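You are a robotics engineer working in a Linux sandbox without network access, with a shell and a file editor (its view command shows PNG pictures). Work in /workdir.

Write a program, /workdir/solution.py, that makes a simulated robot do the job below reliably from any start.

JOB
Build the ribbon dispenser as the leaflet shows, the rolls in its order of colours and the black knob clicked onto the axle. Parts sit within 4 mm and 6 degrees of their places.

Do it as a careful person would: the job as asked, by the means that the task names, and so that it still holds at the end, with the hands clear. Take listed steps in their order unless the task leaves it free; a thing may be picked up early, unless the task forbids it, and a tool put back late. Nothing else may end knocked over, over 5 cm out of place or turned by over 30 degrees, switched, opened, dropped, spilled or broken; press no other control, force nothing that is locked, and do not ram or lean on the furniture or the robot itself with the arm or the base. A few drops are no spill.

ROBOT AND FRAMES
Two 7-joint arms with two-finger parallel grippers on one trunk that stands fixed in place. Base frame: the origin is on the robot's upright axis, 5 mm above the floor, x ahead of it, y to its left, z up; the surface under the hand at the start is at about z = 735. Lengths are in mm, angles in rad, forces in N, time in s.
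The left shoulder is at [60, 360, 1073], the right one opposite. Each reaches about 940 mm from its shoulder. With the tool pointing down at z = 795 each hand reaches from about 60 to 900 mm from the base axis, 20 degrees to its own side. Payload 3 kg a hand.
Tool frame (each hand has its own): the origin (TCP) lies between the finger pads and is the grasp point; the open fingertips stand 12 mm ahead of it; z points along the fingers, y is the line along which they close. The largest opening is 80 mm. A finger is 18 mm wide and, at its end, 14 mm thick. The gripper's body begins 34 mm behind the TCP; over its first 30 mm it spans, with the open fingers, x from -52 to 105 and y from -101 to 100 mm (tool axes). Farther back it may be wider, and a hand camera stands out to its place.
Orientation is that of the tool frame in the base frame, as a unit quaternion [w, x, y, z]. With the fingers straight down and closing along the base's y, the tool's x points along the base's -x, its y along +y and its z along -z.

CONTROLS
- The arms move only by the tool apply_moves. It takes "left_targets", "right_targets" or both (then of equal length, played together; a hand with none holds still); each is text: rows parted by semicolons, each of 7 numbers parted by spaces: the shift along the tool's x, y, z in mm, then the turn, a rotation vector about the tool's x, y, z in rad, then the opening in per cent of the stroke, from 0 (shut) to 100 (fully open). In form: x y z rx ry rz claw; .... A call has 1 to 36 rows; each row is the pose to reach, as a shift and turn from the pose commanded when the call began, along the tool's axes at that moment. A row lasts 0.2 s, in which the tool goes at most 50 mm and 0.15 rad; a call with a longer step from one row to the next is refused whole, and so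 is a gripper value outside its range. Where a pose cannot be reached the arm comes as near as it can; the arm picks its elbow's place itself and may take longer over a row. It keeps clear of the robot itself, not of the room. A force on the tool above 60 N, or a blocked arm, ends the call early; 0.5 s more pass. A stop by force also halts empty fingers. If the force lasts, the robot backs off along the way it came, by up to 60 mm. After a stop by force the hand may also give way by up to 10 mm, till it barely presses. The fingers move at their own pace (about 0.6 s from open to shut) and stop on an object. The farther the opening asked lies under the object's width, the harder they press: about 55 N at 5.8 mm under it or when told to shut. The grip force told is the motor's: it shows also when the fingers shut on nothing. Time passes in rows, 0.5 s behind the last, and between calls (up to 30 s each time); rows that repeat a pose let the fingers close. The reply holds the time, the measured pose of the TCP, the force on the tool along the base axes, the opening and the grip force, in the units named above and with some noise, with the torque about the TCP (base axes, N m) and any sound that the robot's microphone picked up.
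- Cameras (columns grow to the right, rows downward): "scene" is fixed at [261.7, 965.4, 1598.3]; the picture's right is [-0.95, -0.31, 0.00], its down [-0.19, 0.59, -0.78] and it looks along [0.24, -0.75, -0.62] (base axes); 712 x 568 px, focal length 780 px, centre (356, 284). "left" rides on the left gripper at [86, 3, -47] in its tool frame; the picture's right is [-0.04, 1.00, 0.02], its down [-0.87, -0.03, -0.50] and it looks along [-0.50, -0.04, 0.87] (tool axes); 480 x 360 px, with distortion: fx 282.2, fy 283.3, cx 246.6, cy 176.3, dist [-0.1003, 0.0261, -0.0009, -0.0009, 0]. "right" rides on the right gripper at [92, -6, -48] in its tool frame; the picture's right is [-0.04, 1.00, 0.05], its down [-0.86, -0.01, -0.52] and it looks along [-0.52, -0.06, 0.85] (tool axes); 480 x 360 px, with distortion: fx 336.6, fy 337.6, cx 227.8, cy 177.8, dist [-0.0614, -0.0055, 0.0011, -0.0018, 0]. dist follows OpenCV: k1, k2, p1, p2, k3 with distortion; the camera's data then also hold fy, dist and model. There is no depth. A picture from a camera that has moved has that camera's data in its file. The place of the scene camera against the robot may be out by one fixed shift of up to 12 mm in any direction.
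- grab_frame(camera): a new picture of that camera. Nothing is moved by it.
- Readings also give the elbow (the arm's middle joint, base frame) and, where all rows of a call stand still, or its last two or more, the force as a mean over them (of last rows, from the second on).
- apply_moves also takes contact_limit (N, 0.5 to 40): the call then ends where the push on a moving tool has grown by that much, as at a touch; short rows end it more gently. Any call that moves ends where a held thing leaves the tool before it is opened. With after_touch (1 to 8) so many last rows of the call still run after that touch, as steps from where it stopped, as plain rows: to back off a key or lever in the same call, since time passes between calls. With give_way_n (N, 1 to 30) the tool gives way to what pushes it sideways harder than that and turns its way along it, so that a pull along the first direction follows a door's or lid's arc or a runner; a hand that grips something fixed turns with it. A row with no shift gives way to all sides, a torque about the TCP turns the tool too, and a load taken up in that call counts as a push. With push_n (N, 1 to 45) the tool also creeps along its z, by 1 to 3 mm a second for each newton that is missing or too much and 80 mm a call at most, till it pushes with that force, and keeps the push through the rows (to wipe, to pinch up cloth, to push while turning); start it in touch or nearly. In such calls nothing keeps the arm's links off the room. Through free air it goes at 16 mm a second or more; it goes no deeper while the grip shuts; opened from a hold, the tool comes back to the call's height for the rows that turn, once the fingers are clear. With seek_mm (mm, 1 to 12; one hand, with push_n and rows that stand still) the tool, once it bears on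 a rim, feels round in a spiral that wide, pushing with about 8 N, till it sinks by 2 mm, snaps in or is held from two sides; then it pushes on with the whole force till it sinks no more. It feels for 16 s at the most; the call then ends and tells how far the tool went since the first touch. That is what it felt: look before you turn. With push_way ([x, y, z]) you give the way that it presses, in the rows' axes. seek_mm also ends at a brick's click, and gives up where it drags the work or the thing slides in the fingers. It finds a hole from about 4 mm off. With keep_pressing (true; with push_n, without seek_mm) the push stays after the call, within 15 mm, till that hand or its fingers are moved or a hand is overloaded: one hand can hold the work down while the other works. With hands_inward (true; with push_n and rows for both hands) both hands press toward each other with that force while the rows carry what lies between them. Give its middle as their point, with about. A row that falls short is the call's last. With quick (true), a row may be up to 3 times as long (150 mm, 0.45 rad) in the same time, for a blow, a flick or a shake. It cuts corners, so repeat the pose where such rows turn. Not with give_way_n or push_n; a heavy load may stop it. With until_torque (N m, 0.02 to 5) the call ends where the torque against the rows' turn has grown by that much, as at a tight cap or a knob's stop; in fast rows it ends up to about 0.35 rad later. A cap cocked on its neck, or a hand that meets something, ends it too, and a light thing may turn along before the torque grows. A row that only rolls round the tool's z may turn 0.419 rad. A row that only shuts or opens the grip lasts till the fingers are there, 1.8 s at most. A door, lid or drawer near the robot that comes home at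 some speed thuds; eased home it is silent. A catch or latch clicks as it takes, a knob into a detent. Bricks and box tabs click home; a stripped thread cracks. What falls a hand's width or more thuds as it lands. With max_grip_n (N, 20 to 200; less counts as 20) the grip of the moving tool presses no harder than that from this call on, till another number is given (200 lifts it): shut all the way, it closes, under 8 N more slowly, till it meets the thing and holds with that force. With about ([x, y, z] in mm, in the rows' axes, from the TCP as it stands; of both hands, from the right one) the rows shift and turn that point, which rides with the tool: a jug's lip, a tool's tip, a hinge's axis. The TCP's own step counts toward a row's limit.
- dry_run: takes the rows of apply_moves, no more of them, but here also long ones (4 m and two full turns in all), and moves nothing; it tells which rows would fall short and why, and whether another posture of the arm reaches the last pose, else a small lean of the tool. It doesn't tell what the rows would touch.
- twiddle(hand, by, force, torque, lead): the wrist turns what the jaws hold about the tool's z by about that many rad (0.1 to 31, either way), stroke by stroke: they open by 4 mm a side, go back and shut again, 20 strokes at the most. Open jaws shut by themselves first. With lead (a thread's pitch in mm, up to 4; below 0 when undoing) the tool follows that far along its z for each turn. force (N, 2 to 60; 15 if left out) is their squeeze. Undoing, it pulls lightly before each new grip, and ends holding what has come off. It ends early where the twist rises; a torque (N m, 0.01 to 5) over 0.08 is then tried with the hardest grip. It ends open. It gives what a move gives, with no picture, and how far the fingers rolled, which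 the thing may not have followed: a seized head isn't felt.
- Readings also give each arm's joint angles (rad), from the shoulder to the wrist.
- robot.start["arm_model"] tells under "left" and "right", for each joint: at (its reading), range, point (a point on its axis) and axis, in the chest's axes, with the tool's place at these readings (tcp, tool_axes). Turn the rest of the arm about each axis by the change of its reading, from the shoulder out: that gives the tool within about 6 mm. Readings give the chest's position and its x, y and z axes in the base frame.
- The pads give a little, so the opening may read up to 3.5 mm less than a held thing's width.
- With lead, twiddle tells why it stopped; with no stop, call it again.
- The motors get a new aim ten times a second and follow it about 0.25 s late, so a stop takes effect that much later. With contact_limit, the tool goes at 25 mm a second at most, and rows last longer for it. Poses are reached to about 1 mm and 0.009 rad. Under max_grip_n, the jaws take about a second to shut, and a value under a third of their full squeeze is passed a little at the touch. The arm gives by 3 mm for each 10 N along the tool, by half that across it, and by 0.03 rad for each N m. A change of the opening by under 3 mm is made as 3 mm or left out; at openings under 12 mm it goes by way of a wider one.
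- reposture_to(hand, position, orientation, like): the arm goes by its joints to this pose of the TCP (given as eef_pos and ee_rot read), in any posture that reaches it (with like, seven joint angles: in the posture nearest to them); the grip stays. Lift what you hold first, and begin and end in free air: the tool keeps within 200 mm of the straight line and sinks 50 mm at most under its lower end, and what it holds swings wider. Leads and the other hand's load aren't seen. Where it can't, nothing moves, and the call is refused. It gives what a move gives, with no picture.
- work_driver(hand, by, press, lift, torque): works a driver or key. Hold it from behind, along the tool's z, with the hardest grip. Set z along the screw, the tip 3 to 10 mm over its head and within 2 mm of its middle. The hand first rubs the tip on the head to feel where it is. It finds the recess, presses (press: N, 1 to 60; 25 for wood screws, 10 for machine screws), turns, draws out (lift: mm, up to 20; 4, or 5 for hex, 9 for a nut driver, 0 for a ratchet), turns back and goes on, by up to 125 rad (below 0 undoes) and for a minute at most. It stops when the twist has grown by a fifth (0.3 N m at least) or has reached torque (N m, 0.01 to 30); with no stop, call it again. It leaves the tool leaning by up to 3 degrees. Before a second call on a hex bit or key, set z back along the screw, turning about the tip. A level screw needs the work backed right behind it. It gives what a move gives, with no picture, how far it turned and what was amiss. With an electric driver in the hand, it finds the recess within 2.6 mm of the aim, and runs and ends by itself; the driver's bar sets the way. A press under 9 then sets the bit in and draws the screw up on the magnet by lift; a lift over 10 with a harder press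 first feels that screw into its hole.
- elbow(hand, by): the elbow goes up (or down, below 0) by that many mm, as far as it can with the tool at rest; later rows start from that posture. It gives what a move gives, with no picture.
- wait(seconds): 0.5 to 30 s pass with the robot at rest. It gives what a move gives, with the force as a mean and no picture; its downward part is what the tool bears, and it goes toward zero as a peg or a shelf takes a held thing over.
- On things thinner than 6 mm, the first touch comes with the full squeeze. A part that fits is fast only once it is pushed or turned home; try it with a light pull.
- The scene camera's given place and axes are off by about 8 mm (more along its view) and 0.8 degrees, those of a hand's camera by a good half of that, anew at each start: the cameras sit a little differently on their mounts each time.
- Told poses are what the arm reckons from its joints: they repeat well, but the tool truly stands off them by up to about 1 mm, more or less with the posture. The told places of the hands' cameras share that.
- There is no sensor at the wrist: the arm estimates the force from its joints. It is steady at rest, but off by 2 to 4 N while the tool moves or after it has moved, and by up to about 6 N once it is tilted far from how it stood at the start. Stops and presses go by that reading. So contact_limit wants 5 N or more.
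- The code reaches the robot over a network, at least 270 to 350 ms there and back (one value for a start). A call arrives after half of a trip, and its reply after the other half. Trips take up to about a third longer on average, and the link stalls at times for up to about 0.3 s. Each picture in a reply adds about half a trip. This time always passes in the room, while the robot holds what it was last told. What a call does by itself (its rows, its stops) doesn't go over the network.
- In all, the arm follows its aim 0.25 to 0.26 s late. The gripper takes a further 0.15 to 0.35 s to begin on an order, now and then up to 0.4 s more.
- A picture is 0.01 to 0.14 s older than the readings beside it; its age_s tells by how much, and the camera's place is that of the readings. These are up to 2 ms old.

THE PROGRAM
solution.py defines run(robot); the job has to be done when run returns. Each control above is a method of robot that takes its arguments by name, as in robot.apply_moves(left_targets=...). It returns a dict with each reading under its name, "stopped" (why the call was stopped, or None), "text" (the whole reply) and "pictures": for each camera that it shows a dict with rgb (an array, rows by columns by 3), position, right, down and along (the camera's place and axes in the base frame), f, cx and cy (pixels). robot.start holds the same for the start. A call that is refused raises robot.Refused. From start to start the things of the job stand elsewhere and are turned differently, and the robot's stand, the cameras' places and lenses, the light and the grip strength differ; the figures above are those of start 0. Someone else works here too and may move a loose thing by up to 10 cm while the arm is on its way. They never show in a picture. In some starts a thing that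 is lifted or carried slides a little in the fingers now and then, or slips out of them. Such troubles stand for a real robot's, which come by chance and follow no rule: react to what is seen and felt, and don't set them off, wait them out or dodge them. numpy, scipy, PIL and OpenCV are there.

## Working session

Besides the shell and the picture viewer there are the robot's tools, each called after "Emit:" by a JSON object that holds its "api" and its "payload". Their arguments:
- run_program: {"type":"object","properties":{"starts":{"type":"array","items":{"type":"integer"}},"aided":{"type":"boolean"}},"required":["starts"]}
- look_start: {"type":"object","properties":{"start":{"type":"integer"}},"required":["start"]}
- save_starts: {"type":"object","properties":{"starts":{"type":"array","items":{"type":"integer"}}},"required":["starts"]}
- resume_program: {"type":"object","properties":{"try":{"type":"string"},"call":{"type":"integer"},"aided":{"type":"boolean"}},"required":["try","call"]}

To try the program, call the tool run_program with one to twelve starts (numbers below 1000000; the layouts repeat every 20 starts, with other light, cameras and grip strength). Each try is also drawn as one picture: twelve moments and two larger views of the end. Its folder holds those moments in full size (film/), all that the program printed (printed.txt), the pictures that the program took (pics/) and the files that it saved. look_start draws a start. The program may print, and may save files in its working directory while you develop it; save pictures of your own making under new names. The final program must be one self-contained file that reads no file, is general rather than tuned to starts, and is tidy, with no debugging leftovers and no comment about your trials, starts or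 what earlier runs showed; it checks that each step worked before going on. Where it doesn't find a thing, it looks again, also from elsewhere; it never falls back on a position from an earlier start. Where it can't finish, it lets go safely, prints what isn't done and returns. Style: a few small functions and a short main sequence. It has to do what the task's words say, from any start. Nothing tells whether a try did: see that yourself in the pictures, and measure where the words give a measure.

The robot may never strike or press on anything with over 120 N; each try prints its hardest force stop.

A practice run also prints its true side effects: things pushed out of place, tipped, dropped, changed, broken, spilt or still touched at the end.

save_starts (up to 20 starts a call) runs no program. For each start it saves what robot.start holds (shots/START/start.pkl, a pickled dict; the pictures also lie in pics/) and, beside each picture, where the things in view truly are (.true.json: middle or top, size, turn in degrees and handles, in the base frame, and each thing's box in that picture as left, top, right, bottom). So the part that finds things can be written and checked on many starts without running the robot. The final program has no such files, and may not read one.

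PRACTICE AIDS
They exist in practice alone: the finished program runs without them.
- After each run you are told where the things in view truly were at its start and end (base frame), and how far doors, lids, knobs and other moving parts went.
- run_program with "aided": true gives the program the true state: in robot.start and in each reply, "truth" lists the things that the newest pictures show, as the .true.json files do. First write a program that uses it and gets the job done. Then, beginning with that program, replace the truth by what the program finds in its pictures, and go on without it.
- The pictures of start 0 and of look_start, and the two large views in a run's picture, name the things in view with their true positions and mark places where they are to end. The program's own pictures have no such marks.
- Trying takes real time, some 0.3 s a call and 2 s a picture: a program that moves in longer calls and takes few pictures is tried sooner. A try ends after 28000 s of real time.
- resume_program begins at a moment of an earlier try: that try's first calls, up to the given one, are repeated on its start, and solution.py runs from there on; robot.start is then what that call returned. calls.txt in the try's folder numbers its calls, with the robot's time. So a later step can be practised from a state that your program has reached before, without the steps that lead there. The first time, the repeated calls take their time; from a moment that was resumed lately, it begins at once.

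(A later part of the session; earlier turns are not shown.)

```bash
cd /workdir && cat src/70_plan.py src/80_hand.py src/90_steps.py
```

```text
# ---------------------------------------------------------------- choosing grasps and places

REGRASP = 12.0


def effort(arm, relief, tools, width):
    """What it costs an arm to open or close its hand at each of these poses; infinite where it cannot."""
    lean, tilt = np.degrees(np.arccos(-0.9999 * tools[..., 2, 2])), np.abs(tools[..., 2, 1])
    cost = np.where((lean < 53) & (tilt < 0.55), (lean / 35) ** 2 + 25 * tilt, np.inf)
    cost[cost > cost.min(-1, keepdims=True) + 3] = np.inf
    fair = tools[cost < np.inf]
    room = relief.vast.gaps(SAME[None], arm.underside(fair))[0]
    cost[cost < np.inf] += arm.strain(fair) + np.where(room > 0, 3 * ramp(room, 30, 0), np.inf)
    for ground, penalty in ((relief, np.inf), (relief.roomy, 2), (relief.wide, 1)):
        cost[cost < np.inf] += np.where(ground.clears(tools[cost < np.inf], hand_points(width), 0.4), 0, penalty)
    return cost


def holds(bench, relief, part, poses, grips):
    """For each arm, grasp and pose of a part: the least effort, and the twin of the pose that gives it."""
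    alike = poses[..., None, :, :] @ np.array(part.twins)
    costs = np.array([[effort(arm, relief, alike @ grasp, width) + cost for grasp, width, cost in grips]
                      for arm in bench.arms])
    return costs.min(-1), np.array(part.twins)[costs.argmin(-1)]


def on_table(bench, points):
    """Whether points lie between the things known to stand on the table."""
    standing = np.vstack([body.corners[:, :2] for body in (bench.base, bench.leaflet, *bench.boards)])
    lines = ConvexHull(standing).equations
    return (points[..., :2] @ lines[:, :2].T + lines[:, 2]).max(-1) < -25


def free_places(bench, part, relief, turns, step):
    """Poses in which a part would lie on level ground with room around it."""
    grid = np.mgrid[420:850:step, -450:451:step, 0:1].reshape(3, -1).T
    grid, places = grid[on_table(bench, grid)], []
    for pose in turns:
        poses = np.array([shift(*point) for point in grid]) @ pose
        flat = np.float32(carry(pose, part.points[::3]) * [1, 1, 0] @ pose[:3, :3])
        low, high = -relief.gaps(poses, flat).max(1), -relief.wide.gaps(poses, flat).min(1)
        poses[:, 2, 3] = high - carry(pose, part.shape.corners)[:, 2].min()
        places += list(poses[high - low < 0.5])
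    return np.reshape(places, (-1, 4, 4))


def stopovers(bench, part, relief):
    """Places to put a part down for a new grasp; first as it will lie there, then tilted either way."""
    turns = [turn(Z, yaw) @ rest for yaw in range(0, 360, 30) for rest in part.rests
             if yaw == 0 or not (part.round and abs(rest[2, 0]) > 0.9)]
    lying = free_places(bench, part, relief, turns, 50)
    lying = lying[np.argsort(np.hypot(lying[:, 0, 3] - 550, lying[:, 1, 3] / 2), kind="stable")[:30 * len(turns)]]
    stops = np.array([lying @ turn(Y, tilt) for tilt in dict.fromkeys((0, -part.tipping, part.tipping))])
    lowest = (stops[..., 2, :3] @ part.shape.corners.T).min(-1)
    stops[..., 2, 3] += lowest[0] - lowest
    return stops


Move = collections.namedtuple("Move", "arm start end width offset lies")


def plan(bench, part, path, arms):
    """The next move toward having a part in one of the arms, held so that it can follow a path.

    The move ends at the end of the path, or else at a stopover, and then tells how the part lies there.
    """
    relief, held = bench.relief(part), part.held
    grips = part.grasps + [(inv(part.offset), part.width, 0)] if held else part.grasps
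    costs, twins = holds(bench, relief, part, np.array([part.pose, *path]), grips)
    if held:
        costs[..., 0] = np.inf
        costs[bench.arms.index(part.holder), -1, 0] = 0
    onward = finish = costs[..., 1:].max(2) + [[0 if arm in arms else np.inf] for arm in bench.arms]
    if np.isinf(costs[..., 0] + finish).all():
        stops = stopovers(bench, part, relief)
        there, turned = holds(bench, relief, part, stops, grips)
        for _ in range(3):
            via = there + REGRASP + (there[:, :, 0] + onward[..., None]).min((0, 1))
            via[:, :, 1:] += 1
            onward = np.minimum(finish, via.min((2, 3), initial=np.inf))
    choice = cheapest(costs[..., 0] + onward, part)
    arm, (grasp, width, _) = bench.arms[choice[0]], grips[choice[1]]
    start = part.pose @ twins[choice][0] @ grasp
    if finish[choice] < np.inf:
        grasp = twins[choice][-1] @ grasp
        return Move(arm, start, path[-1] @ grasp, width, inv(grasp), None)
    stop = cheapest(via[choice], part)
    grasp = turned[choice][stop] @ grasp
    return Move(arm, start, stops[stop] @ grasp, width, inv(grasp), stops[0, stop[1]])


def cheapest(costs, part):
    if np.isinf(costs).all():
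        raise Trouble(f"no way was found to take the {part.name}")
    return np.unravel_index(np.argmin(costs), costs.shape)


def hindrance(bench, relief, part, pose):
    """The least effort with which a part can be taken at a pose."""
    return holds(bench, relief, part, pose[None], part.grasps)[0].min()


def pushes(bench, part):
    """Ways to push a part along one of its axes, never toward the table's edge: cost, arm and the tool's path."""
    relief, centre, (bottom, top) = bench.relief(part), part.pose[:3, 3], np.percentile(part.corners[:, 2], (0, 100))
    axes = np.vstack([e * (part.pose @ twin)[:3, :3].T for twin in part.twins[::3] for e in BOTH])
    for yaw, distance in itertools.product(np.unique(heading(axes[np.abs(axes[:, 2]) < 0.5]).round()), (35, 70)):
        track = shift(*centre[:2], bottom) @ turn(Z, yaw)
        slid = np.array([track @ shift(x) @ inv(track) @ part.pose for x in range(5, distance + 1, 5)])
        inward = on_table(bench, slid[-1, :3, 3]) or track[:3, 0] @ (MIDDLE - centre) > distance / 2
        if inward and relief.lean.clears(slid, part.points, -2.5).all():
            rear = carry(inv(track), part.corners)[:, 0].min() - 12
            cost = hindrance(bench, relief, part, slid[-1]) + distance / 35
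            for arm, spin, rise in itertools.product(bench.arms, range(0, 360, 90), np.arange(2, top - bottom - 3, 4)):
                path = np.array([track @ shift(rear + x, 0, FINGERTIP + rise) for x in np.linspace(-10, distance, 6)])
                path = path @ aimed(spin)
                yield cost + rise / 4 + effort(arm, relief, path[:, None], 0).max(), arm, path


def building_site(bench):
    """Where the base faces the robot, within reach of both hands and with room at its ends."""
    base, relief = bench.base, bench.relief(bench.base)
    sites = free_places(bench, base, relief, [turn(Z, yaw) for yaw in range(-130, -49, 5)], 10)
    lanes = np.float32([(x, y, 20) for x in range(-170, 350, 6) for y in range(-45, 46, 9)])
    cost = np.abs(heading(sites[:, :3, 0]) + 90) / 15 + 6 * ~relief.clears(sites, lanes)
    for arm in bench.arms:
        far_end = sites[:, :3, 3] + 60 * arm.sign * sites[:, :3, 0]
        cost += (np.maximum(np.linalg.norm((far_end - arm.shoulder)[:, :2], axis=1) - 700, 0) / 50) ** 2
    cost += np.abs(sites[:, 0, 3] - 610) / 70 + ~relief.grown(35).clears(sites, base.points, -1)
    return sites[np.argmin(cost)] if len(sites) else base.pose


# ---------------------------------------------------------------- handling parts

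TOUCH = 11


def hover(bench, arm, *path):
    bench.travel(arm, bench.above(shift(z=55) @ path[0]), *path)


def way_out(bench, part):
    """The shift that draws a part out of the dispenser, if it is in there."""
    depth = part.lead - shortfall(bench, part) if entered(bench, part) else 0
    return shift(*(bench.base.pose[:3, :3] @ part.way_in * -depth))


def pick(bench, part, move):
    """Look at a part once more from above, then take it and lift it."""
    arm, expected = move.arm, part.pose
    arm.opening = STROKE
    hover(bench, arm, move.start)
    views = [bench.picture(arm)]
    if part.holder:
        follow(bench, part.holder, views)
    there = follow(bench, part, views)
    tool, arm.opening = part.pose @ inv(expected) @ move.start, move.width + PLAY
    log("pick", part, gap(move.start, tool))
    if not there or max(gap(move.start, tool)) > 5:
        raise Trouble(f"the {part.name} is not where it was seen")
    arm.go(shift(z=50) @ tool)
    arm.missed.append(tool)
    arm.go(tool, contact_limit=TOUCH)
    arm.missed.pop()
    off_centre, out = twist(between(tool, arm.pose) * [1, 0, 1, 0, 1, 0]), way_out(bench, part) @ tool
    arm.grip(0)
    if abs(arm.width - move.width) > 4:
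        raise Trouble(f"the fingers did not close on the {part.name}")
    part.holder, part.offset, part.width = arm, inv(off_centre) @ move.offset, round(arm.width)
    arm.go(out, shift(z=30) @ out, stride=0.2)


def release(arm, part):
    part.pass_to(None)
    arm.grip(arm.width + PLAY)
    arm.move(shift(z=40) @ arm.aim, stride=0.3)
    arm.opening = STROKE


def side_views(bench, arm, part):
    """The other hand's pictures of the far end of a held part."""
    other, views = bench.other(arm), []
    end = max(part.corners, key=lambda c: np.linalg.norm(c - arm.pose[:3, 3]) - 0.3 * np.linalg.norm(c - other.shoulder))
    for directions in part.watched:
        with contextlib.suppress(Trouble):
            views.append(bench.look(other, 0.7 * end + 0.3 * part.pose[:3, 3], directions @ part.pose[:3, :3].T,
                                    past=[arm.hand(), *bench.besides(part)]))
    return views


def grip_holds(bench, arm, part, views):
    """Measure how a part sits in the fingers now; true if it has not slid far."""
    if abs(arm.width - part.width) > 2.5:
        raise Trouble(f"the {part.name} has slipped in the fingers")
    if isinstance(part, Knob):  # the fingers hide too much of it
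        log("grip", part, arm.width)
        return True
    before = part.pose
    follow(bench, part, views)
    log("grip", part, between(before, part.pose), len(views), arm.width)
    if len(views) == 1 and max(gap(before, part.pose)) > 1.5:
        part.pose = before
        follow(bench, part, views + side_views(bench, arm, part))
        log("grip2", part, between(before, part.pose))
    return max(gap(before, part.pose)) < 4


def fetch(bench, part, path, arms):
    """Bring a part above the start of a path, held by one of the arms so that it can follow it; returns that arm."""
    if part not in bench.things or (isinstance(part, Knob) and part.holder in bench.boards):
        seek(bench, part)
    for _ in range(10):
        move = plan(bench, part, path, arms)
        log("plan", part.name, move)
        arm = move.arm
        bench.park(bench.other(arm))
        if part.held:
            part.offset = move.offset
        else:
            pick(bench, part, move)
        hover(bench, arm, path[0] @ inv(move.offset) if move.lies is None else move.end, move.end)
        if grip_holds(bench, arm, part, [bench.picture(arm)]):
            if move.lies is None:
                return arm
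            lay_down(bench, arm, part, move)
    raise Trouble(f"the {part.name} could not be turned into the right grasp")


def lay_down(bench, arm, part, move):
    arm.move(shift(z=-1) @ move.end, contact_limit=TOUCH)
    release(arm, part)
    part.pose = move.lies
    seek(bench, part)


def set_aside(bench, arm, part):
    """Put a part down on a free spot by touch, just as it hangs in the fingers."""
    relief = bench.relief(part)
    tools = free_places(bench, part, relief.grown(15), [frame(part.pose[:3, :3])], 25) @ inv(part.offset)
    costs = effort(arm, relief, shift(z=8) @ tools[:, None], part.width)[:, 0]
    tool = tools[cheapest(costs + np.linalg.norm(tools[:, :3, 3] - MIDDLE, axis=1) / 100, part)]
    bench.park(bench.other(arm))
    hover(bench, arm, tool)
    arm.move(shift(z=-10) @ tool, contact_limit=TOUCH)
    release(arm, part)


def nudge(bench, part):
    """Push a part along the ground with the shut fingers, to where they can get round it."""
    costs, arms, paths = zip(*pushes(bench, part), (np.inf, None, None))
    choice, = cheapest(np.array(costs), part)
    arm, (start, *_, end) = arms[choice], paths[choice]
    log("nudge", part, start[:3, 3], end[:3, 3])
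    bench.park(bench.other(arm))
    arm.opening = 0
    hover(bench, arm, start, end)
    arm.go(start, contact_limit=TOUCH)
    arm.move(end, stride=0.1, contact_limit=TOUCH)
    arm.move(bench.above(arm.aim), stride=0.3)
    arm.opening, part.pose = STROKE, end @ inv(start) @ part.pose
    seek(bench, part)


def withdraw(bench, arm):
    """Lift a hand out from among the things; it keeps only what it is known to hold."""
    if bench.load(arm) and arm.width < 2.5:
        bench.load(arm).pass_to(None)
    if bench.load(arm):
        arm.move(way_out(bench, bench.load(arm)) @ arm.aim, stride=0.2)
    else:
        arm.grip(arm.width + 8)
    arm.move(bench.above(arm.aim), stride=0.3)
    if not bench.load(arm):
        arm.opening = STROKE


# ---------------------------------------------------------------- the leaflet's steps

AXLE_SHORT = 15.0
TRIES = 7
ASIDES = ((0, 0), (1.8, 0), (-1.8, 0), (0.9, 1.6), (-0.9, -1.6), (-0.9, 1.6), (0.9, -1.6))
HARDEST_SQUEEZE = 52


def line_up(bench, part, arms, short=0):
    """Fetch a part and hold it just before its way in, measured against the base; returns the arm."""
    path = [at_seat(bench, part, off) for off in np.linspace(part.lead, short, 2 + int(part.lead / 20))]
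    arm, before = fetch(bench, part, path, arms), bench.base.pose
    arm.go(at_seat(bench, part, part.lead + 3) @ inv(part.offset), contact_limit=TOUCH)
    views = [bench.picture(arm)] + side_views(bench, arm, part)
    there = follow(bench, bench.base, views)
    log("sight", bench.base, between(before, bench.base.pose))
    if not there or max(gap(before, bench.base.pose)) > 6:
        raise Trouble("the base is not where it was seen")
    if not grip_holds(bench, arm, part, views):
        raise Trouble(f"the {part.name} has slid in the fingers")
    return arm


def steer(bench, arm, part, steps):
    """Take a held part gently through poses given against its seat, making up for the sag at its leading end."""
    tip = carry(part.offset, part.way_in * (part.shape.corners @ part.way_in).max())
    sag = (carry(arm.aim, tip) - carry(arm.pose, tip)) @ bench.base.pose[:3, :3] * (part.way_in == 0)
    seat = at_seat(bench, part, 0) @ shift(*sag)
    arm.move(*[seat @ step @ inv(part.offset) for step in steps], stride=0.07, contact_limit=TOUCH)


def feed(bench, arm, part, steps):
    """Steer a part through the steps; where it bears on a rim, try again a little to each side."""
    for across, up in ASIDES:
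        aside = shift(*(across * Y + up * np.cross(part.way_in, Y)))
        steer(bench, arm, part, [aside @ steps[0]])
        log("   at", between(at_seat(bench, part, 0), part.pose))
        steer(bench, arm, part, [aside @ step for step in steps])
        before = bench.base.pose
        follow(bench, bench.base, [bench.picture(each) for each in bench.arms if gap(each.aim, each.home)[0] > 5])
        log("in", between(at_seat(bench, part, 0), part.pose), bench.base, between(before, bench.base.pose))
        if shortfall(bench, part) + steps[-1][:3, 3] @ part.way_in < 5.5:
            return
        arm.move(shift(*(bench.base.pose[:3, :3] @ part.way_in * -10)) @ arm.aim, stride=0.1)
    raise Trouble(f"the {part.name} did not go in")


def confirm(bench, part):
    inspect(bench, part)
    if not part.done:
        raise Trouble(f"the {part.name} is not home")


def set_out(bench, base):
    """Stand the base with its lettering toward the robot, where both hands can work on it."""
    site = building_site(bench)
    arm = fetch(bench, base, [site], bench.arms)
    arm.move(shift(z=-2) @ site @ inv(base.offset), contact_limit=TOUCH)
    release(arm, base)
    seek(bench, base)
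    if max(gap(site, base.pose)) > 12:
        raise Trouble("the base does not stand where it was put")
    base.done = True


def put_in(bench, part):
    """Lower a cheek into its slot, a roll into its pocket or the rail onto the pins."""
    arm = line_up(bench, part, bench.arms)
    feed(bench, arm, part, part.entry)
    release(arm, part)
    confirm(bench, part)


def thread(bench, axle):
    """Push the axle through the cheeks and rolls while the left camera watches the base."""
    if not entered(bench, axle) or shortfall(bench, axle) > AXLE_SHORT + 4:
        arm, base = line_up(bench, axle, [bench.right], AXLE_SHORT), bench.base
        bench.look(bench.left, carry(base.pose, (-70, 0, 20)), [base.pose[:3, 0] - Z])
        for start, end in ((axle.lead, axle.lead - 25), (32, AXLE_SHORT)):
            feed(bench, arm, axle, [shift(start), shift(end)])
        release(arm, axle)
    with backing(bench, bench.right, axle):
        follow(bench, bench.base, [bench.picture(arm) for arm in bench.arms])
    confirm(bench, axle)


@contextlib.contextmanager
def backing(bench, arm, part):
    """Push the axle or the knob lightly home with the tip of the shut fingers, and stay behind it meanwhile."""
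    rear = turn(Z, heading(part.way_in)) @ shift((part.shape.corners @ part.way_in).min())
    stances = np.array([rear @ aimed(0, lean) @ shift(9, 0, -10) for lean in (-30, -25, -20)])
    path = np.array([at_seat(bench, part, short) for short in (shortfall(bench, part) + 12, -1)])
    costs = effort(arm, bench.relief(part), (path @ stances[:, None])[:, :, None], 0).max((1, 2))
    start, end = path @ stances[cheapest(costs + np.arange(len(stances)), part)]
    arm.opening = 0
    hover(bench, arm, start, end)
    arm.go(start, contact_limit=TOUCH)
    arm.move(end, stride=0.07, contact_limit=TOUCH)
    log("backed", costs)
    part.holder, part.offset = bench.base, part.seat
    yield
    arm.go(start, shift(z=50) @ start, stride=0.3)
    arm.opening = STROKE


def squeeze(bench, knob, snaps):
    """Move the hands toward each other along the axle, step by step, until the knob has snapped on."""
    left, right = bench.arms
    way, starts = bench.base.pose[:3, 0], (left.aim, right.aim)

    def advance(distance):
        goal = shift(*(-distance * way)) @ starts[1]
        whole = left.send([shift(*(distance * way)) @ starts[0]] * 2, **right.rows([goal] * 2))
        right.read(left.reply)
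        right.aim, right.aim_known = goal if whole else right.pose, False
        log("   squeeze", distance, left.reply["left_wrist_force"], left.reply["right_wrist_force"], between(at_seat(bench, knob, 0), knob.pose), left.snaps)
        return whole and abs(left.reply["left_wrist_force"] @ way) < HARDEST_SQUEEZE

    for distance in np.arange(1.5, 20, 1.5):
        if left.snaps > snaps or not advance(distance):
            break
    knob.needs_snap = left.snaps == snaps
    advance(0)


def click_on(bench, knob):
    """Press the knob onto the axle's tip while the right hand holds against the axle's head."""
    axle, = [thing for thing in bench.things if isinstance(thing, Axle)]
    if knob.held or not entered(bench, knob):
        arm = line_up(bench, knob, [bench.left], 2)
        with backing(bench, bench.right, axle):
            snaps = arm.snaps
            feed(bench, arm, knob, knob.entry)
            squeeze(bench, knob, snaps)
            release(arm, knob)
    elif knob.needs_snap:
        with backing(bench, bench.right, axle), backing(bench, bench.left, knob):
            squeeze(bench, knob, bench.left.snaps)
    confirm(bench, knob)


STEPS = {Base: set_out, Cheek: put_in, Roll: put_in, Axle: thread, Knob: click_on, Rail: put_in}


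def recover(bench, part, thorough):
    """After a step has failed: get the hands clear and find out anew how things lie."""
    for arm in bench.arms:
        withdraw(bench, arm)
    if part.held and (thorough or abs(part.holder.width - part.width) > 2.5):
        set_aside(bench, part.holder, part)
    find_again(bench, bench.base)
    if thorough:
        bench.left.missed, bench.right.missed = [], []
        take_stock(bench)
    if part is not bench.base:
        find_again(bench, part)
    if not part.holder and np.isinf(hindrance(bench, bench.relief(part), part, part.pose)):
        nudge(bench, part)


def build(bench, parts):
    """Do the first step that is not yet done, until all are; after one that failed, look first how things lie."""
    failures, failed = collections.Counter(), None
    while missing := [part for part in parts if not part.done]:
        try:
            if failed:
                recover(bench, failed, thorough=failures[failed] % 2 == 0)
            else:
                bench.park(*bench.arms)
                checkpoint(bench)
                STEPS[type(missing[0])](bench, missing[0])
                bench.left.missed, bench.right.missed = [], []
            failed = None
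        except (Trouble, bench.robot.Refused) as trouble:
            log("TROUBLE", trouble)
            failed = failed or missing[0]
            failures[failed] += 1
            if failures[failed] == TRIES:
                raise


def stand_clear(bench):
    """Put down whatever the hands still hold and take them home."""
    for arm in bench.arms:
        with contextlib.suppress(Trouble, bench.robot.Refused):
            withdraw(bench, arm)
            if bench.load(arm):
                set_aside(bench, arm, bench.load(arm))
            bench.park(arm)


def run(robot):
    bench, parts = Bench(robot), []
    try:
        parts = bench.parts = survey(bench)
        build(bench, [bench.base, *parts])
        print("The ribbon dispenser is built.")
    except (Trouble, robot.Refused) as trouble:
        missing = ", ".join(part.name for part in parts if not part.done) or "all parts"
        print(f"Not finished, as {trouble}. Not in place: {missing}.")
    stand_clear(bench)
```

```bash
cd /workdir && cat src/30_view.py src/35_fit.py dev/debug.py; cat dev/lg.sh dev/lr.sh dev/mk.sh
```

```text
# ---------------------------------------------------------------- pictures

DIRECTIONS = 12


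def ramp(value, low, high):
    return np.clip((value - low) / (high - low), 0, 1)


def blur(image, sigma):
    return cv2.GaussianBlur(image, (0, 0), sigma)


def direction_of(run):
    return np.rint(np.arctan2(run[..., 1], run[..., 0]) * (DIRECTIONS / np.pi)).astype(int) % DIRECTIONS


def hue_match(hue, name):
    return np.abs((hue - HUES[name] + 180) % 360 - 180)


def neutral_colour(rgb, guess):
    """The colour in which this picture shows grey things; the guess if it shows too few."""
    pixels = cv2.resize(rgb, (80, 60), interpolation=cv2.INTER_AREA).reshape(-1, 3) + 1.0
    for limit in (0.35, 0.15, 0.1) if guess is None else (0.15, 0.1):
        tint = np.ptp(np.log(pixels / (1 if guess is None else guess)), axis=1)
        grey = pixels[(tint < limit) & (pixels.sum(1) > 0.6 * np.percentile(pixels.sum(1), 95))]
        guess = np.median(grey, axis=0) if len(grey) > 300 else guess
    return np.full(3, 170.0) if guess is None else guess


def told_pose(picture):
    axes = np.transpose([picture["right"], picture["down"], picture["along"]])
    return frame(Rotation.from_matrix(axes).as_matrix(), picture["position"])


class View:
    """One picture of a hand camera, with its lens and its pose."""

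    def __init__(self, picture, camera, hands):
        self.told, self.camera, self.hands, self.sway = told_pose(picture), camera, hands, np.zeros(6)
        self.focal = (picture["f"], picture.get("fy", picture["f"]))
        self.centre = (picture["cx"], picture["cy"])
        self.distortion = [float(k) for k in picture.get("dist", [0] * 5)]
        camera.grey = neutral_colour(picture["rgb"], camera.grey)
        self.image = blur((picture["rgb"] / camera.grey).astype(np.float32), 0.7)
        self.size = np.array(self.image.shape[1::-1])
        self.explained = np.zeros((DIRECTIONS, *self.image.shape[:2]), bool)

    @property
    def pose(self):
        return self.told @ twist(self.camera.error) @ twist(self.sway)

    def lens(self, local):
        """Pixels of points given in the camera's frame."""
        depth = np.maximum(local[..., 2], 1)
        x, y = local[..., 0] / depth, local[..., 1] / depth
        k1, k2, p1, p2, k3 = self.distortion
        r = np.minimum(x * x + y * y, 1.8)
        gain = 1 + r * (k1 + r * (k2 + r * k3)) + np.clip(2 * (p1 * y + p2 * x), -0.1, 0.1)
        return np.stack([(x * gain + p2 * r) * self.focal[0] + self.centre[0],
                         (y * gain + p1 * r) * self.focal[1] + self.centre[1]], axis=-1)

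    def project(self, points):
        return self.lens(carry(inv(self.pose), points))

    def index(self, pixels):
        whole = np.clip(pixels + 0.5, 0, self.size - 1).astype(np.int32)
        return whole[..., 1], whole[..., 0]

    def shows(self, points):
        return self.open[self.index(self.project(points))]

    def visible(self, body, others):
        """The edge points of a body that nothing hides, and their edge rows."""
        eye = self.pose[:3, 3]
        local, seen = outline(body.shape.edges, carry(inv(body.pose), eye))
        points = carry(body.pose, local)
        seen = seen & self.shows(points)
        for other in {body, *others, *self.hands[1:]}:
            seen[seen] = ~other.hides(eye, points[seen] + 2.5 * unit(eye - points[seen]) * (other is not body))
        return points[seen], body.shape.edges[seen]

    def explain(self, bodies):
        """Note which edges belong to known bodies, so that a search passes them over."""
        marks = np.zeros(self.explained.shape, np.uint8)
        for body in bodies:
            points, edges = self.visible(body, bodies)
            pixels = self.project(points)
            run = self.project(points + edges[:, 3:6] @ body.pose[:3, :3].T) - pixels
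            marks[((direction_of(run) + np.c_[-1:2]) % DIRECTIONS, *self.index(pixels))] = 1
        self.explained = np.array([cv2.dilate(layer, np.ones((3, 3))) > 0 for layer in marks])

    def open(self):
        """The pixels that are neither at the border nor behind a gripper."""
        grid = np.mgrid[1.5:self.size[0]:4, 1.5:self.size[1]:4].T
        matrix = np.array([[self.focal[0], 0, self.centre[0]], [0, self.focal[1], self.centre[1]], [0, 0, 1]])
        flat = cv2.undistortPoints(grid.reshape(-1, 1, 2), matrix, np.array(self.distortion))[:, 0]
        far = carry(self.pose, 200 * np.c_[flat, np.ones(len(flat))])
        clear = ~self.hands[0].hides(self.pose[:3, 3], far).reshape(grid.shape[:2])
        return np.pad(clear[1:-1, 1:-1], 1).repeat(4, 0).repeat(4, 1)

    def contrast(self):
        """Brightness and two colour differences, against the brightness nearby."""
        mix = np.float32([[0.33, 0.34, 0.33], [1.2, 0, -1.2], [-0.6, 1.2, -0.6]])
        return self.image @ mix.T / np.sqrt(blur(self.image.mean(2), 8) + 0.05)[..., None]

    def edge_maps(self):
        """How much each pixel looks like an edge of each direction, with wide and with narrow leeway."""
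        dy, dx = np.gradient(blur(self.contrast, 0.7), axis=(0, 1))
        tensor = ((dx + 1j * dy) ** 2).sum(2)
        strength, angle = np.sqrt(np.abs(tensor)), np.angle(tensor) / 2
        strength = ramp(strength, 0.006, 0.04) * (strength / (cv2.dilate(strength, np.ones((3, 3))) + 1e-6)) ** 2
        maps = [np.float32(strength * np.sin(angle - k * np.pi / DIRECTIONS) ** 12) for k in range(DIRECTIONS)]
        return [np.float16([blur(cv2.dilate(m, np.ones((size, size))), size / 4) for m in maps]) for size in (7, 3)]

    def materials(self):
        """How much each pixel looks like wood, plain grey, black, steel and each ribbon."""
        hue, saturation, value = cv2.split(cv2.cvtColor(self.image + 0.02, cv2.COLOR_RGB2HSV))
        plain = ramp(saturation, 0.3, 0.15)
        maps = [ramp(saturation, 0.17, 0.33) * ramp(np.abs(hue - 31), 28, 17), plain * ramp(value, 0.25, 0.45),
                ramp(value, 0.6, 0.35) * ramp(saturation, 0.45, 0.28), ramp(saturation, 0.4, 0.15)]
        for name in HUES:
            leeway = 9 if name in ("red", "orange", "yellow") else 20
            maps.append(ramp(hue_match(hue, name), 2 * leeway, leeway) * ramp(saturation * leeway ** 0.5, 1.5, 2.2))
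        return np.float16(maps)

    def find_edges(self, pixels, along, outward, materials, reach):
        """For each pixel the offset to the likeliest edge across it, and how clear that edge is."""
        offsets = np.arange(-reach - 1, reach + 1.1, 0.5)
        grid = pixels[:, None] + offsets[:, None] * outward[:, None]
        profile = sum(cv2.remap(self.contrast, np.float32(grid + k * along[:, None]), None, cv2.INTER_CUBIC)
                      for k in (-1.5, 0, 1.5)) / 3
        change = profile[:, 2:] - profile[:, :-2]
        slope = np.linalg.norm(change, axis=2)
        change[materials == STEEL] = np.maximum(change[materials == STEEL], 0)
        for material, mix in ((STEEL, (0.6, 1, 0)), (BLACK, (1, 1, 0)), (PLAIN, (-1, 0.25, 0))):
            slope[materials == material] = np.maximum(change[materials == material] @ mix, 0)
        inner, offsets = slope[:, 1:-1], offsets[2:-2]
        peaks = (inner >= slope[:, :-2]) & (inner > slope[:, 2:])
        best = np.argmax(peaks * np.sqrt(inner) * np.exp(-(offsets / reach) ** 2), axis=1)
        rows = np.arange(len(best))
        before, at, after = slope[rows, best], slope[rows, best + 1], slope[rows, best + 2]
        fine = 0.25 * (before - after) / np.minimum(before - 2 * at + after, -1e-9)
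        glow = 0.45 * (materials == PLAIN)
        return offsets[best] + np.clip(fine, -0.5, 0.5) - glow, ramp(at, 0.008, 0.035) * peaks[rows, best]


class Camera:
    """What is known of one hand's camera: its told pose on the hand, the error of that, its colour cast."""

    def __init__(self, mount):
        self.mount, self.error, self.grey = mount, np.zeros(6), None


# ---------------------------------------------------------------- fitting shapes to pictures

# A leeway's columns are the shifts and turns, in a body's own axes, by which it may be off.
LOOSE = np.diag([10, 10, 10, 0.2, 0.2, 0.2])
LEVEL = np.diag([10, 10, 10, 1e-4, 1e-4, 0.2])
GROUNDED = np.diag([10, 10, 1e-3, 1e-4, 1e-4, 0.2])
MOUNT_ERROR = np.diag([4, 4, 7, 0.01, 0.01, 0.01])
SWAY = np.diag([0.3, 0.3, 0.3, 0.001, 0.001, 0.001])


def likeness(shape, poses, views, level, count):
    """How well a shape matches the views at each of many poses, from 0 to 1."""
    edges, patches, materials = shape.samples(count), np.float32(shape.spots[:, :6]), shape.spots[:, 6].astype(int)
    kinds = np.float32(materials[:, None] == np.unique(materials))
    sums, colours = np.zeros((2, len(poses))), np.zeros((2, len(poses), kinds.shape[1]))
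    for view in views:
        shown = np.flatnonzero(view.shows(poses[:, :3, 3]))
        for some in np.array_split(shown, len(shown) * count // 60000 + 1):
            local = np.float32(inv(view.pose) @ poses[some])
            axes, origin = np.ascontiguousarray(local[:, :3, :3].transpose(0, 2, 1)), local[:, None, :3, 3]
            eye = -(axes * origin).sum(2)
            points, facing = outline(edges, eye)
            points, along = points @ axes + origin, edges[:, 3:6] @ axes
            direction = direction_of(along[..., :2] * points[..., 2:] - points[..., :2] * along[..., 2:])
            at = view.index(view.lens(points))
            seen = facing & view.open[at]
            fresh = np.float32(seen & ~view.explained[(direction, *at)])
            sums[:, some] += (view.edge_maps[level][(direction, *at)] * fresh).sum(1), (seen + fresh).sum(1) / 2
            at = view.index(view.lens(patches[:, :3] @ axes + origin))
            slant = eye @ patches[:, 3:].T - 0.3 * np.outer(np.linalg.norm(eye, axis=1), patches[:, 3:].any(1))
            seen = (slant >= 0) & view.open[at]
            colours[:, some] += (view.materials[(materials, *at)] * seen) @ kinds, seen @ kinds
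    coloured = colours[0].sum(1) / (colours[1].sum(1) + 0.1 * len(patches))
    none_lacking = ramp((colours[0] + 1) / (colours[1] + 1), 0.1, 0.5).min(1)
    return sums[0] / (sums[1] + 0.2 * count) * coloured * none_lacking


def search(shape, seeds, views, leeway, ground):
    """The few poses, near any of the seeds and on the ground if one is given, at which a shape matches best."""
    random = np.random.default_rng(0)
    extent = np.ptp(shape.corners, axis=0)
    poses, scores = seeds, likeness(shape, seeds, views, 0, 40)
    for step, (keep, size) in enumerate(((400, 1), (150, 0.7), (60, 0.5), (30, 0.3), (15, 0.2), (8, 0.1))):
        parents = distinct(poses, scores, keep, extent.max())
        poses = np.repeat(parents, 5000 // (1 + step) // len(parents), axis=0)
        noise = random.normal(0, [0.6, 0.6, 0.6, 0.4, 0.4, 0.4], (len(poses), 6)) @ leeway.T
        noise *= size * random.uniform(0.2, 1.5, (len(poses), 1))
        noise[::5, 0] *= max(1, extent[0] / 35)
        if ground:
            noise[::2, 3:] = poses[::2, 2, :3] * noise[::2, 5:]
            poses[::7, :2, :3] *= -1
        poses[:, :3, 3] += np.einsum("nij,nj->ni", poses[:, :3, :3], noise[:, :3])
        poses[:, :3, :3] = poses[:, :3, :3] @ Rotation.from_rotvec(noise[:, 3:]).as_matrix()
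        poses = np.concatenate([parents, poses])
        poses[:, 2, 3] -= ground.misfit(poses, shape, 2 + 10 * size) if ground else 0
        scores = likeness(shape, poses, views, int(step > 1), 90 + 40 * step)
    return distinct(poses, scores, 4, extent.max())


def distinct(poses, scores, count, extent):
    """The best poses, leaving out those next to a better one and not taking too many from one place."""
    best = np.argsort(-scores)[:count * 20 + 2000]
    poses, scores, kept = poses[best], scores[best] + 1e-9, []
    while len(kept) < count and scores.any():
        kept.append(poses[np.argmax(scores)])
        turned, apart = np.linalg.norm(poses[:, :3, ::3] - kept[-1][:3, ::3], axis=1).T
        scores = scores * ((apart > 6) | (turned * extent > 12)) * np.exp(-1.2 / count * (apart < 25 + extent / 2))
    return np.array(kept)


def sight(body, view, others, reach):
    """A body's visible edge points in a view: where, their pull per mm, their miss in pixels, their weight."""
    points, edges = view.visible(body, others)
    off_the_ground = (points[:, 2] > body.corners[:, 2].min() + 1.2) | (edges[:, 13] != WOOD) | body.held
    points, edges = points[off_the_ground], edges[off_the_ground]
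    if not len(points):
        return points, points, np.zeros(0), np.zeros(0)
    pixels = view.project(points)
    per_mm = np.stack([view.project(points + 0.01 * axis) - pixels for axis in (X, Y, Z)], axis=2) / 0.01
    along = np.einsum("nij,nj->ni", per_mm, edges[:, 3:6] @ body.pose[:3, :3].T)
    outward = unit(along)[:, ::-1] * [1, -1]
    inside = view.project(carry(body.pose, edges[:, :3] - 0.5 * (edges[:, 6:9] + edges[:, 9:12])))
    outward *= np.where(((pixels - inside) * outward).sum(1, keepdims=True) < 0, -1, 1)
    miss, weight = view.find_edges(pixels, unit(along), outward, edges[:, 13], reach)
    return points, np.einsum("ni,nij->nj", outward, per_mm), miss, weight


def leverage(pose, points, pull):
    """How the points' pixels follow a small shift and turn of a frame, in its own axes."""
    return np.c_[pull @ pose[:3, :3], np.cross(points - pose[:3, 3], pull) @ pose[:3, :3]]


def fit(leeways, views, others=(), reaches=(6, 4, 3, 2, 2), calibrate=False):
    """Move bodies, each within its leeway, until their edges lie on those in the views.

    Each view may sway a little. To calibrate, the cameras' errors and the bodies' size are found as
    well; the factor by which the size changed is returned.
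    """
    cameras = list({view.camera: None for view in views}) if calibrate else []
    slots = {item: slice(6 * i, 6 * i + 6) for i, item in enumerate([*leeways, *views, *cameras])}
    state = np.concatenate([np.zeros(6 * len(leeways)), *[v.sway for v in views], *[c.error for c in cameras], [0]])
    starts = {body: (body.pose, body.shape) for body in leeways}
    spread = block_diag(*leeways.values(), *[SWAY] * len(views), *[MOUNT_ERROR] * len(cameras), 0.05)
    prior = inv(spread @ spread.T)
    for reach in reaches:
        rows, misses, weights = [], [], []
        for view, body in itertools.product(views, leeways):
            points, pull, miss, weight = sight(body, view, {*others, *leeways} - {body}, reach)
            row = np.zeros((len(points), len(state)))
            row[:, slots[body]] = leverage(body.pose, points, pull)
            row[:, slots[view]] = -leverage(view.pose, points, pull)
            if calibrate:
                row[:, slots[view.camera]] = row[:, slots[view]]
                row[:, -1] = (pull * (points - body.pose[:3, 3])).sum(1)
            rows.append(row), misses.append(miss), weights.append(weight)
        state = state + robust_step(np.vstack(rows), np.concatenate(misses), np.concatenate(weights), prior, state, reach)
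        for body, (pose, shape) in starts.items():
            body.pose, body.shape = pose @ twist(state[slots[body]]), shape.scaled(1 + state[-1])
        for view in views:
            view.sway = state[slots[view]]
        for camera in cameras:
            camera.error = state[slots[camera]]
    for body in leeways:
        body.support = support(body, views, {*others, *leeways} - {body})
    for view in views:
        view.sway = np.zeros(6)
    return 1 + state[-1]


def robust_step(rows, miss, weight, prior, state, reach):
    """A least-squares step that gives little heed to edges which lie far off the rest."""
    step = np.zeros(len(state))
    for scale in np.linspace(0.8, 0.3, 6) * reach:
        heed = weight / (1 + ((miss - rows @ step) / scale) ** 2) ** 2
        step = np.linalg.solve(rows.T @ (rows * heed[:, None]) + prior, rows.T @ (heed * miss) - prior @ state)
    return step


def support(body, views, others):
    """The share of a body's visible edges that the views bear out."""
    _, pull, miss, weight = (np.concatenate(column) for column in zip(*[sight(body, v, others, 2.5) for v in views]))
    near = np.abs(miss) < np.maximum(1, 0.5 * np.linalg.norm(pull, axis=1))
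    return np.sum(near * np.minimum(2 * weight, 1)) / (len(miss) + 5) / body.shape.clarity


def locate(body, seeds, views, leeway, others=(), ground=None):
    """Put a body at the pose, near any of the seeds, that the views bear out best."""
    trials = []
    for body.pose in search(body.shape, seeds, views, leeway, ground):
        fit({body: leeway}, views, others, (4, 3, 2, 2))
        score = likeness(body.shape, body.pose[None], views, 1, 300)[0]
        possible = not (ground and ground.misfit(body.pose[None], body.shape, 3.5)[0])
        trials.append((body.pose, body.support, score * possible))
    body.pose, body.support, body.score = max(trials, key=lambda trial: trial[1] * trial[2])


def calibrate(body, views):
    """Find the cameras' errors from many views of one body; returns the body's change of size."""
    for view in views:
        alone = Body(body.shape)
        locate(alone, body.pose[None], [view], LEVEL)
        if gap(alone.pose, body.pose)[1] < 10:
            view.sway = between(view.pose, body.pose @ inv(alone.pose) @ view.pose)
    return fit({body: LEVEL}, views, reaches=(4, 4, 3, 3, 2, 2), calibrate=True)




# ================= development hooks
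import pickle, time, os, sys, json
np.set_printoptions(precision=2, suppress=True, linewidth=250)
DBG = dict(calls=0, truth=[], n=0, shots=[], bench=None, clock=0)
def desc(a, T):
    yaw = heading(T[:3, 1]) - 90; l = turn(Z, -yaw) @ T
    return f"{a.side[0]}({T[0,3]:.0f},{T[1,3]:.0f},{T[2,3]:.0f} y{yaw:.0f} l{np.degrees(np.arctan2(l[2,0],-l[0,0])):.0f} d{np.linalg.norm(a.wrist(T)[0]-a.shoulder):.0f} r{a.wrist(T)[2]:.0f})"
def fmt(v):
    if isinstance(v, Move): return f"w{v.width} {desc(v.arm,v.start)}>{desc(v.arm,v.end)}" + (" via" if v.lies is not None else "")
    if isinstance(v, Body): return f"{v.name} s{v.support:.2f}" + (f" e{truth_error(v)}" if DBG["truth"] and isinstance(v, Part) else "")
    if isinstance(v, np.ndarray) and v.shape == (6,): return str(np.r_[v[:3], np.degrees(v[3:])].round(1))
    if isinstance(v, (float, np.floating)): return "%.2f" % v
    if isinstance(v, tuple): return "(" + " ".join(map(fmt, v)) + ")"
    return str(v)
def log(*a):
    if isinstance(a[-1], list) and isinstance(a[-1][0], View):
        b, views, a = a[1], a[-1], a[:-1]
        if a[0] == "find": a += (b.score, b.pose[:3, 3].round(1), b.pose[:3, 0])
        if a[0] != "find" or not a[2] or a[3] not in (230, 300): overlay(a[0] + " " + b.name, [b], [v for v in views if v.shows(b.pose[:3, 3])] or views, DBG["bench"].things)
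    with open("log.txt", "a") as f: f.write(f"[{DBG['calls']} {DBG['clock']:.0f}s] " + " ".join(map(fmt, a)) + "\n")
class Spy:
    def __init__(self, robot): self.r = robot; self.start = robot.start; self.Refused = robot.Refused
    def __getattr__(self, name):
        f = getattr(self.r, name)
        def call(**k):
            DBG["calls"] += 1
            r = f(**k)
            DBG["clock"] = r.get("clock", DBG["clock"])
            if name == "grab_frame":
                DBG["truth"] = r.get("truth", []); b = DBG["bench"]
                DBG["shots"].append((DBG["calls"], k["camera"], [(a.pose, a.width) for a in b.arms], DBG["truth"], state(b) if hasattr(b, "parts") else None))
            elif name == "dry_run":
                if "every row" not in r["text"]: log("   dry:", r["text"][:260].replace("\n", " "))
            else:
                extra = [l for l in r["text"].split("\n") if not l.startswith(("left_", "right_", "clock", "chest", "left joints", "right joints"))]
                if r["stopped"] or "reach" in r["text"] or any(w in r["text"].lower() for w in ("leant", "click", "thud", "heard", "microphone")) or "push_n" in k: log("   move:", {x: y for x, y in k.items() if "targets" not in x and x != "push_way"}, " | ".join(extra).replace("the commanded pose now lies on the row's line, as far along as the tool got", "").replace("the force on the tool changed by as much as was asked", "touch").replace("the commanded pose is now the measured one", "=measured")[:420], *[s[0] + str(np.r_[r[s + "_wrist_force"], r[s + "_ft_torque"]]) + str(np.round(r[s + "_eef_pos"])) for s in ("left", "right") if s + "_targets" in k or "push_n" in k])
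            return r
        return call
_init = Bench.__init__
def _binit(self, robot): _init(self, Spy(robot)); DBG["bench"] = self
Bench.__init__ = _binit
def truth_error(p):
    ts = [t for t in DBG["truth"] if p.name.split()[-1] in t["name"]]
    c = p.corners; own = (p.shape.corners.max(0) + p.shape.corners.min(0)) / 2
    return min((carry(p.pose, own) - t["centre"] for t in ts), key=np.linalg.norm).round(1) if ts else None
def overlay(tag, bodies, views, others):
    ims = []
    for v in views[:4]:
        im = cv2.resize(np.uint8(np.clip(v.image[..., ::-1] * 190, 0, 255)), None, fx=1.6, fy=1.6, interpolation=cv2.INTER_CUBIC)
        for b in bodies:
            P, _, m, w = sight(b, v, {*bodies, *others} - {b}, 2)
            if len(P):
                for p, e, w1 in zip(v.project(P), m, w): cv2.circle(im, tuple((((p + .5) * 1.6 - .5) * 8).astype(int)), 5, (255, 0, 0) if w1 < .3 else (0, 255, 0) if abs(e) < .8 else (0, 0, 255), -1, cv2.LINE_AA, 3)
        ims.append(im[::-1, ::-1])
    if len(ims) == 3: ims.append(ims[0] * 0)
    DBG["n"] += 1
    if ims: cv2.imwrite(f"f{DBG['calls']:03d}_{tag.replace(' ','_')}.jpg", np.vstack([np.hstack(ims[i:i + 2]) for i in range(0, len(ims), 2)]), [cv2.IMWRITE_JPEG_QUALITY, 80])
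_follow = follow
def follow(bench, body, views):
    r = _follow(bench, body, views)
    if isinstance(body, Part): overlay("follow " + body.name, [body], views, bench.things)
    return r
TRIES = 4
def state(bench):
    parts = bench.parts
    def who(h): return None if h is None else bench.boards.index(h) if h in bench.boards else getattr(h, "side", "base")
    return dict(table=bench.table, scale=parts[0].lead / type(parts[0]).lead, order=[list(HUES).index(p.name.split()[0]) for p in parts[2:8]], rev=True, outer=[a.outermost for a in bench.arms],
              flags=[(p.done, p.needs_snap) for p in [bench.base, *parts]], known=[p in bench.things for p in parts],
              arms=[(a.aim, a.opening, a.camera.error, a.camera.grey, a.camera.mount) for a in bench.arms], posture=[a.posture for a in bench.arms],
              things=[(t.offset, who(t.holder), getattr(t, "width", 0)) for t in [bench.base, bench.leaflet, *bench.boards, *parts]])
def checkpoint(bench):
    bench.robot.wait(seconds=0.5)
    DBG.setdefault("ck", {})[DBG["calls"]] = state(bench); log("checkpoint")

def restore(bench, st):
    s = st["scale"]; bench.table = st["table"]
    for a, (aim, op, err, grey, mount) in zip(bench.arms, st["arms"]): a.aim, a.opening, a.camera.error, a.camera.grey, a.camera.mount = aim, op, err, grey, mount
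    bench.base, bench.leaflet, bench.boards = Base(s), Fixture("leaflet", leaflet_shape(), X), [Fixture("board", roll_board_shape().scaled(s), X), Fixture("board", parts_board_shape().scaled(s), X)]
    bench.scale = s
    for a, p in zip(bench.arms, st.get("posture", ())): a.posture = p
    parts = [Cheek(s, -1), Cheek(s, 1), *[Roll(s, c, 5 - i if st.get("rev") else i) for i, c in enumerate(st["order"])], Axle(s), Knob(s), Rail(s)]
    bench.things = [bench.base, bench.leaflet, *bench.boards, *parts]
    for t, (off, who, w) in zip(bench.things, st["things"]): t.offset, t.holder, t.width = off, bench.boards[who] if isinstance(who, int) else who and getattr(bench, who), w
    for p, f in zip([bench.base, *parts], st.get("flags", ())): p.done, p.needs_snap = f
    for a, o in zip(bench.arms, st.get("outer", ())): a.outermost = o
    for p, k in zip(parts, st.get("known", ())):
        if not k: bench.things.remove(p)
    return parts

_run0 = run
def run(robot):
    try: _run0(robot)
    except Exception:
        import traceback; log("CRASH", traceback.format_exc()[-700:]); print("CRASH", traceback.format_exc()[-200:])
    pickle.dump((DBG.get("ck"), DBG["shots"]), open("ck.pkl", "wb")); log("cpu", time.process_time())
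#!/bin/bash
# lg.sh run [from-pattern] [lines] [width]
sed -n "/${2:-checkpoint}/,\$p" /workdir/runs/$1/log.txt | grep -v "   follow" | sed "s/{'contact_limit': [0-9]*} stopped in//; s/  */ /g; s/ hand)/)/; s/hand would fall short//" | awk '/dry:/{if(p)next;p=1;print;next}{p=0;print}' | head -${3:-1000} | cut -c1-${4:-240}
#!/bin/bash
# lr.sh run from to [width]
awk -v a=$2 -v b=$3 '{n=substr($1,2)+0} /^\[/&&n>=a&&n<=b' /workdir/runs/$1/log.txt | sed 's/the force on the tool changed.*/touch/; s/stopped in row//; s/hand would fall short//' | cut -c1-${4:-200}
#!/bin/bash
cd /workdir; cat src/*.py dev/debug.py "$@" > solution.py; python3 dev/undef.py
```

```bash
cd /workdir && dev/mk.sh; cat /tmp/a.py; sed -n 1,60p dev/t7.py
```

```text
1887 lines
__name__='x'; exec(open('/workdir/dev/t7.py').read())
for s in (1,2):
    b=world(s); T=b.things; site=building_site(b); b.base.pose=site
    for p in T[3:12]+[T[13]]: p.pose=site@p.seat
    p=T[12]; t0=time.time(); print(p.pose,hindrance(b,b.relief(p),p,p.pose))
    for c,a,path in sorted(pushes(b,p),key=lambda o:o[0])[:3]: print(c,desc(a,path[0]),path[0][:3,3],path[-1][:3,3])
    print(time.time()-t0)
b=world(0); T=b.things; site=building_site(b); b.base.pose=site
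for p,rest,h in ((T[9],turn(Y,90),4.9),(T[9],turn(X,90),27.9),(T[3],turn(Y,90),9.9),(T[11],turn(Y,-90),8.5),(T[12],turn(X,90),10.9)):
    old=p.pose; p.pose=shift(750,-60,b.table+h*.925)@turn(Z,20)@rest; o=p.name; t0=time.time()
    path=[site@shift(*(-p.way_in*k))@p.seat for k in np.linspace(p.lead,2,3)]
    try:
        for n in range(5):
            a,tool,end,w,_,lie=plan(b,p,path,[b.left] if p is T[11] else b.arms); o+=f" w{w} {desc(a,tool)}>{desc(a,end)}"
            if lie is None: break
            p.pose=lie
    except Trouble: o+='!!!'
    print(o,'%.0fs'%(time.time()-t0)); p.pose=old
exec(open('/workdir/dev/common.py').read())
class R: start=pickle.load(open('/workdir/shots/0/start.pkl','rb'))
def world(s):
    sc=pickle.load(open(RUN(s)+'/cal.pkl','rb'))[0]; ps=pickle.load(open(RUN(s)+'/things.pkl','rb'))
    b=Bench(R); b.things=[Base(sc),Body(roll_board_shape().scaled(sc)),Body(parts_board_shape().scaled(sc))]+[Roll(sc,k,k) for k in range(6)]+[Cheek(sc,-1),Cheek(sc,1),Knob(sc),Rail(sc),Axle(sc),Body(leaflet_shape())]
    tr=pickle.load(open(RUN(s)+'/shots.pkl','rb'))[1]
    for t,p in zip(b.things,ps+[pickle.load(open(RUN(s)+'/leaf.pkl','rb'))]):
        t.pose=p
        if isinstance(t,(Roll,Knob,Cheek)):
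            u=min((u for u in tr if t.name.split()[-1] in u['name']),key=lambda u:np.linalg.norm(p[:3,3]-u['centre'])); tr.remove(u)
            t.pose=shift(*u['centre'])@shift(z=-5.5*sc*isinstance(t,Cheek))@turn(Z,heading(p[:3,0]) if isinstance(t,Roll) else u['yaw'])@t.rests[0]
        if isinstance(t,Part): t.settle()
    b.base,b.boards,b.leaflet=b.things[0],b.things[1:3],b.things[-1]; b.table=ps[0][2,3]
    for k in b.boards: k.pose[2,3]=b.table
    for a in b.arms: a.outermost=max(a.outermost,*[a.sign*k.pose[1,3]+ELBOW_ROOM for k in b.boards])
    return b
def desc(a,T):
    yaw=heading(T[:3,1])-90; l=turn(Z,-yaw)@T
    return f"{a.side[0]}(y{yaw:.0f} l{np.degrees(np.arctan2(l[2,0],-l[0,0])):.0f} d{np.linalg.norm(a.wrist(T)[0]-a.shoulder):.0f} r{a.wrist(T)[2]:.0f})"
if __name__=='__main__':
  for s in sys.argv[1:]:
    b=world(s); t0=time.time(); site=building_site(b); out=f"{s}: site {site[:2,3]} {heading(site[:3,0]):.0f} {time.time()-t0:.0f}s"
    T=b.things
    for p in [T[0],T[9],T[10],*T[3:9][::-1],T[13],T[11],T[12]]:
        short=15 if p is T[13] else 2 if p is T[11] else 0
        path=[site] if p is T[0] else [site@shift(*(-p.way_in*k))@p.seat for k in np.linspace(p.lead,short,8)]
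        arms=[b.right] if p is T[13] else [b.left] if p is T[11] else b.arms
        o=f"\n   {p.name}"; t0=time.time(); n=0
        try:
          for n in range(4):
            a,tool,end,w,_,lie=plan(b,p,path,arms); o+=f" w{w}{inv(_)[:3:2,3].round()} {desc(a,tool)}>{desc(a,end)}"
            if lie is None: break
            p.pose=lie; o+=f"@{lie[:2,3]}{lie[2,0]:.0f}"
        except Trouble as e: o+=' !!!!!!'; n=9
        if n: out+=o+f" {time.time()-t0:.0f}s"
        p.pose=site@p.seat
        if p is T[13]:
            st=np.array([shift(p.shape.corners[:,0].max())@aimed(180,l)@shift(9,0,-10) for l in (-35,-30,-25,-20)])
            out+='\n   backing '+str(effort(b.right,b.relief(p),(np.array([at_seat(b,p,k) for k in (25,-1)])@st[:,None])[:,:,None],0).max((1,2)))
    print(out,flush=True)
```

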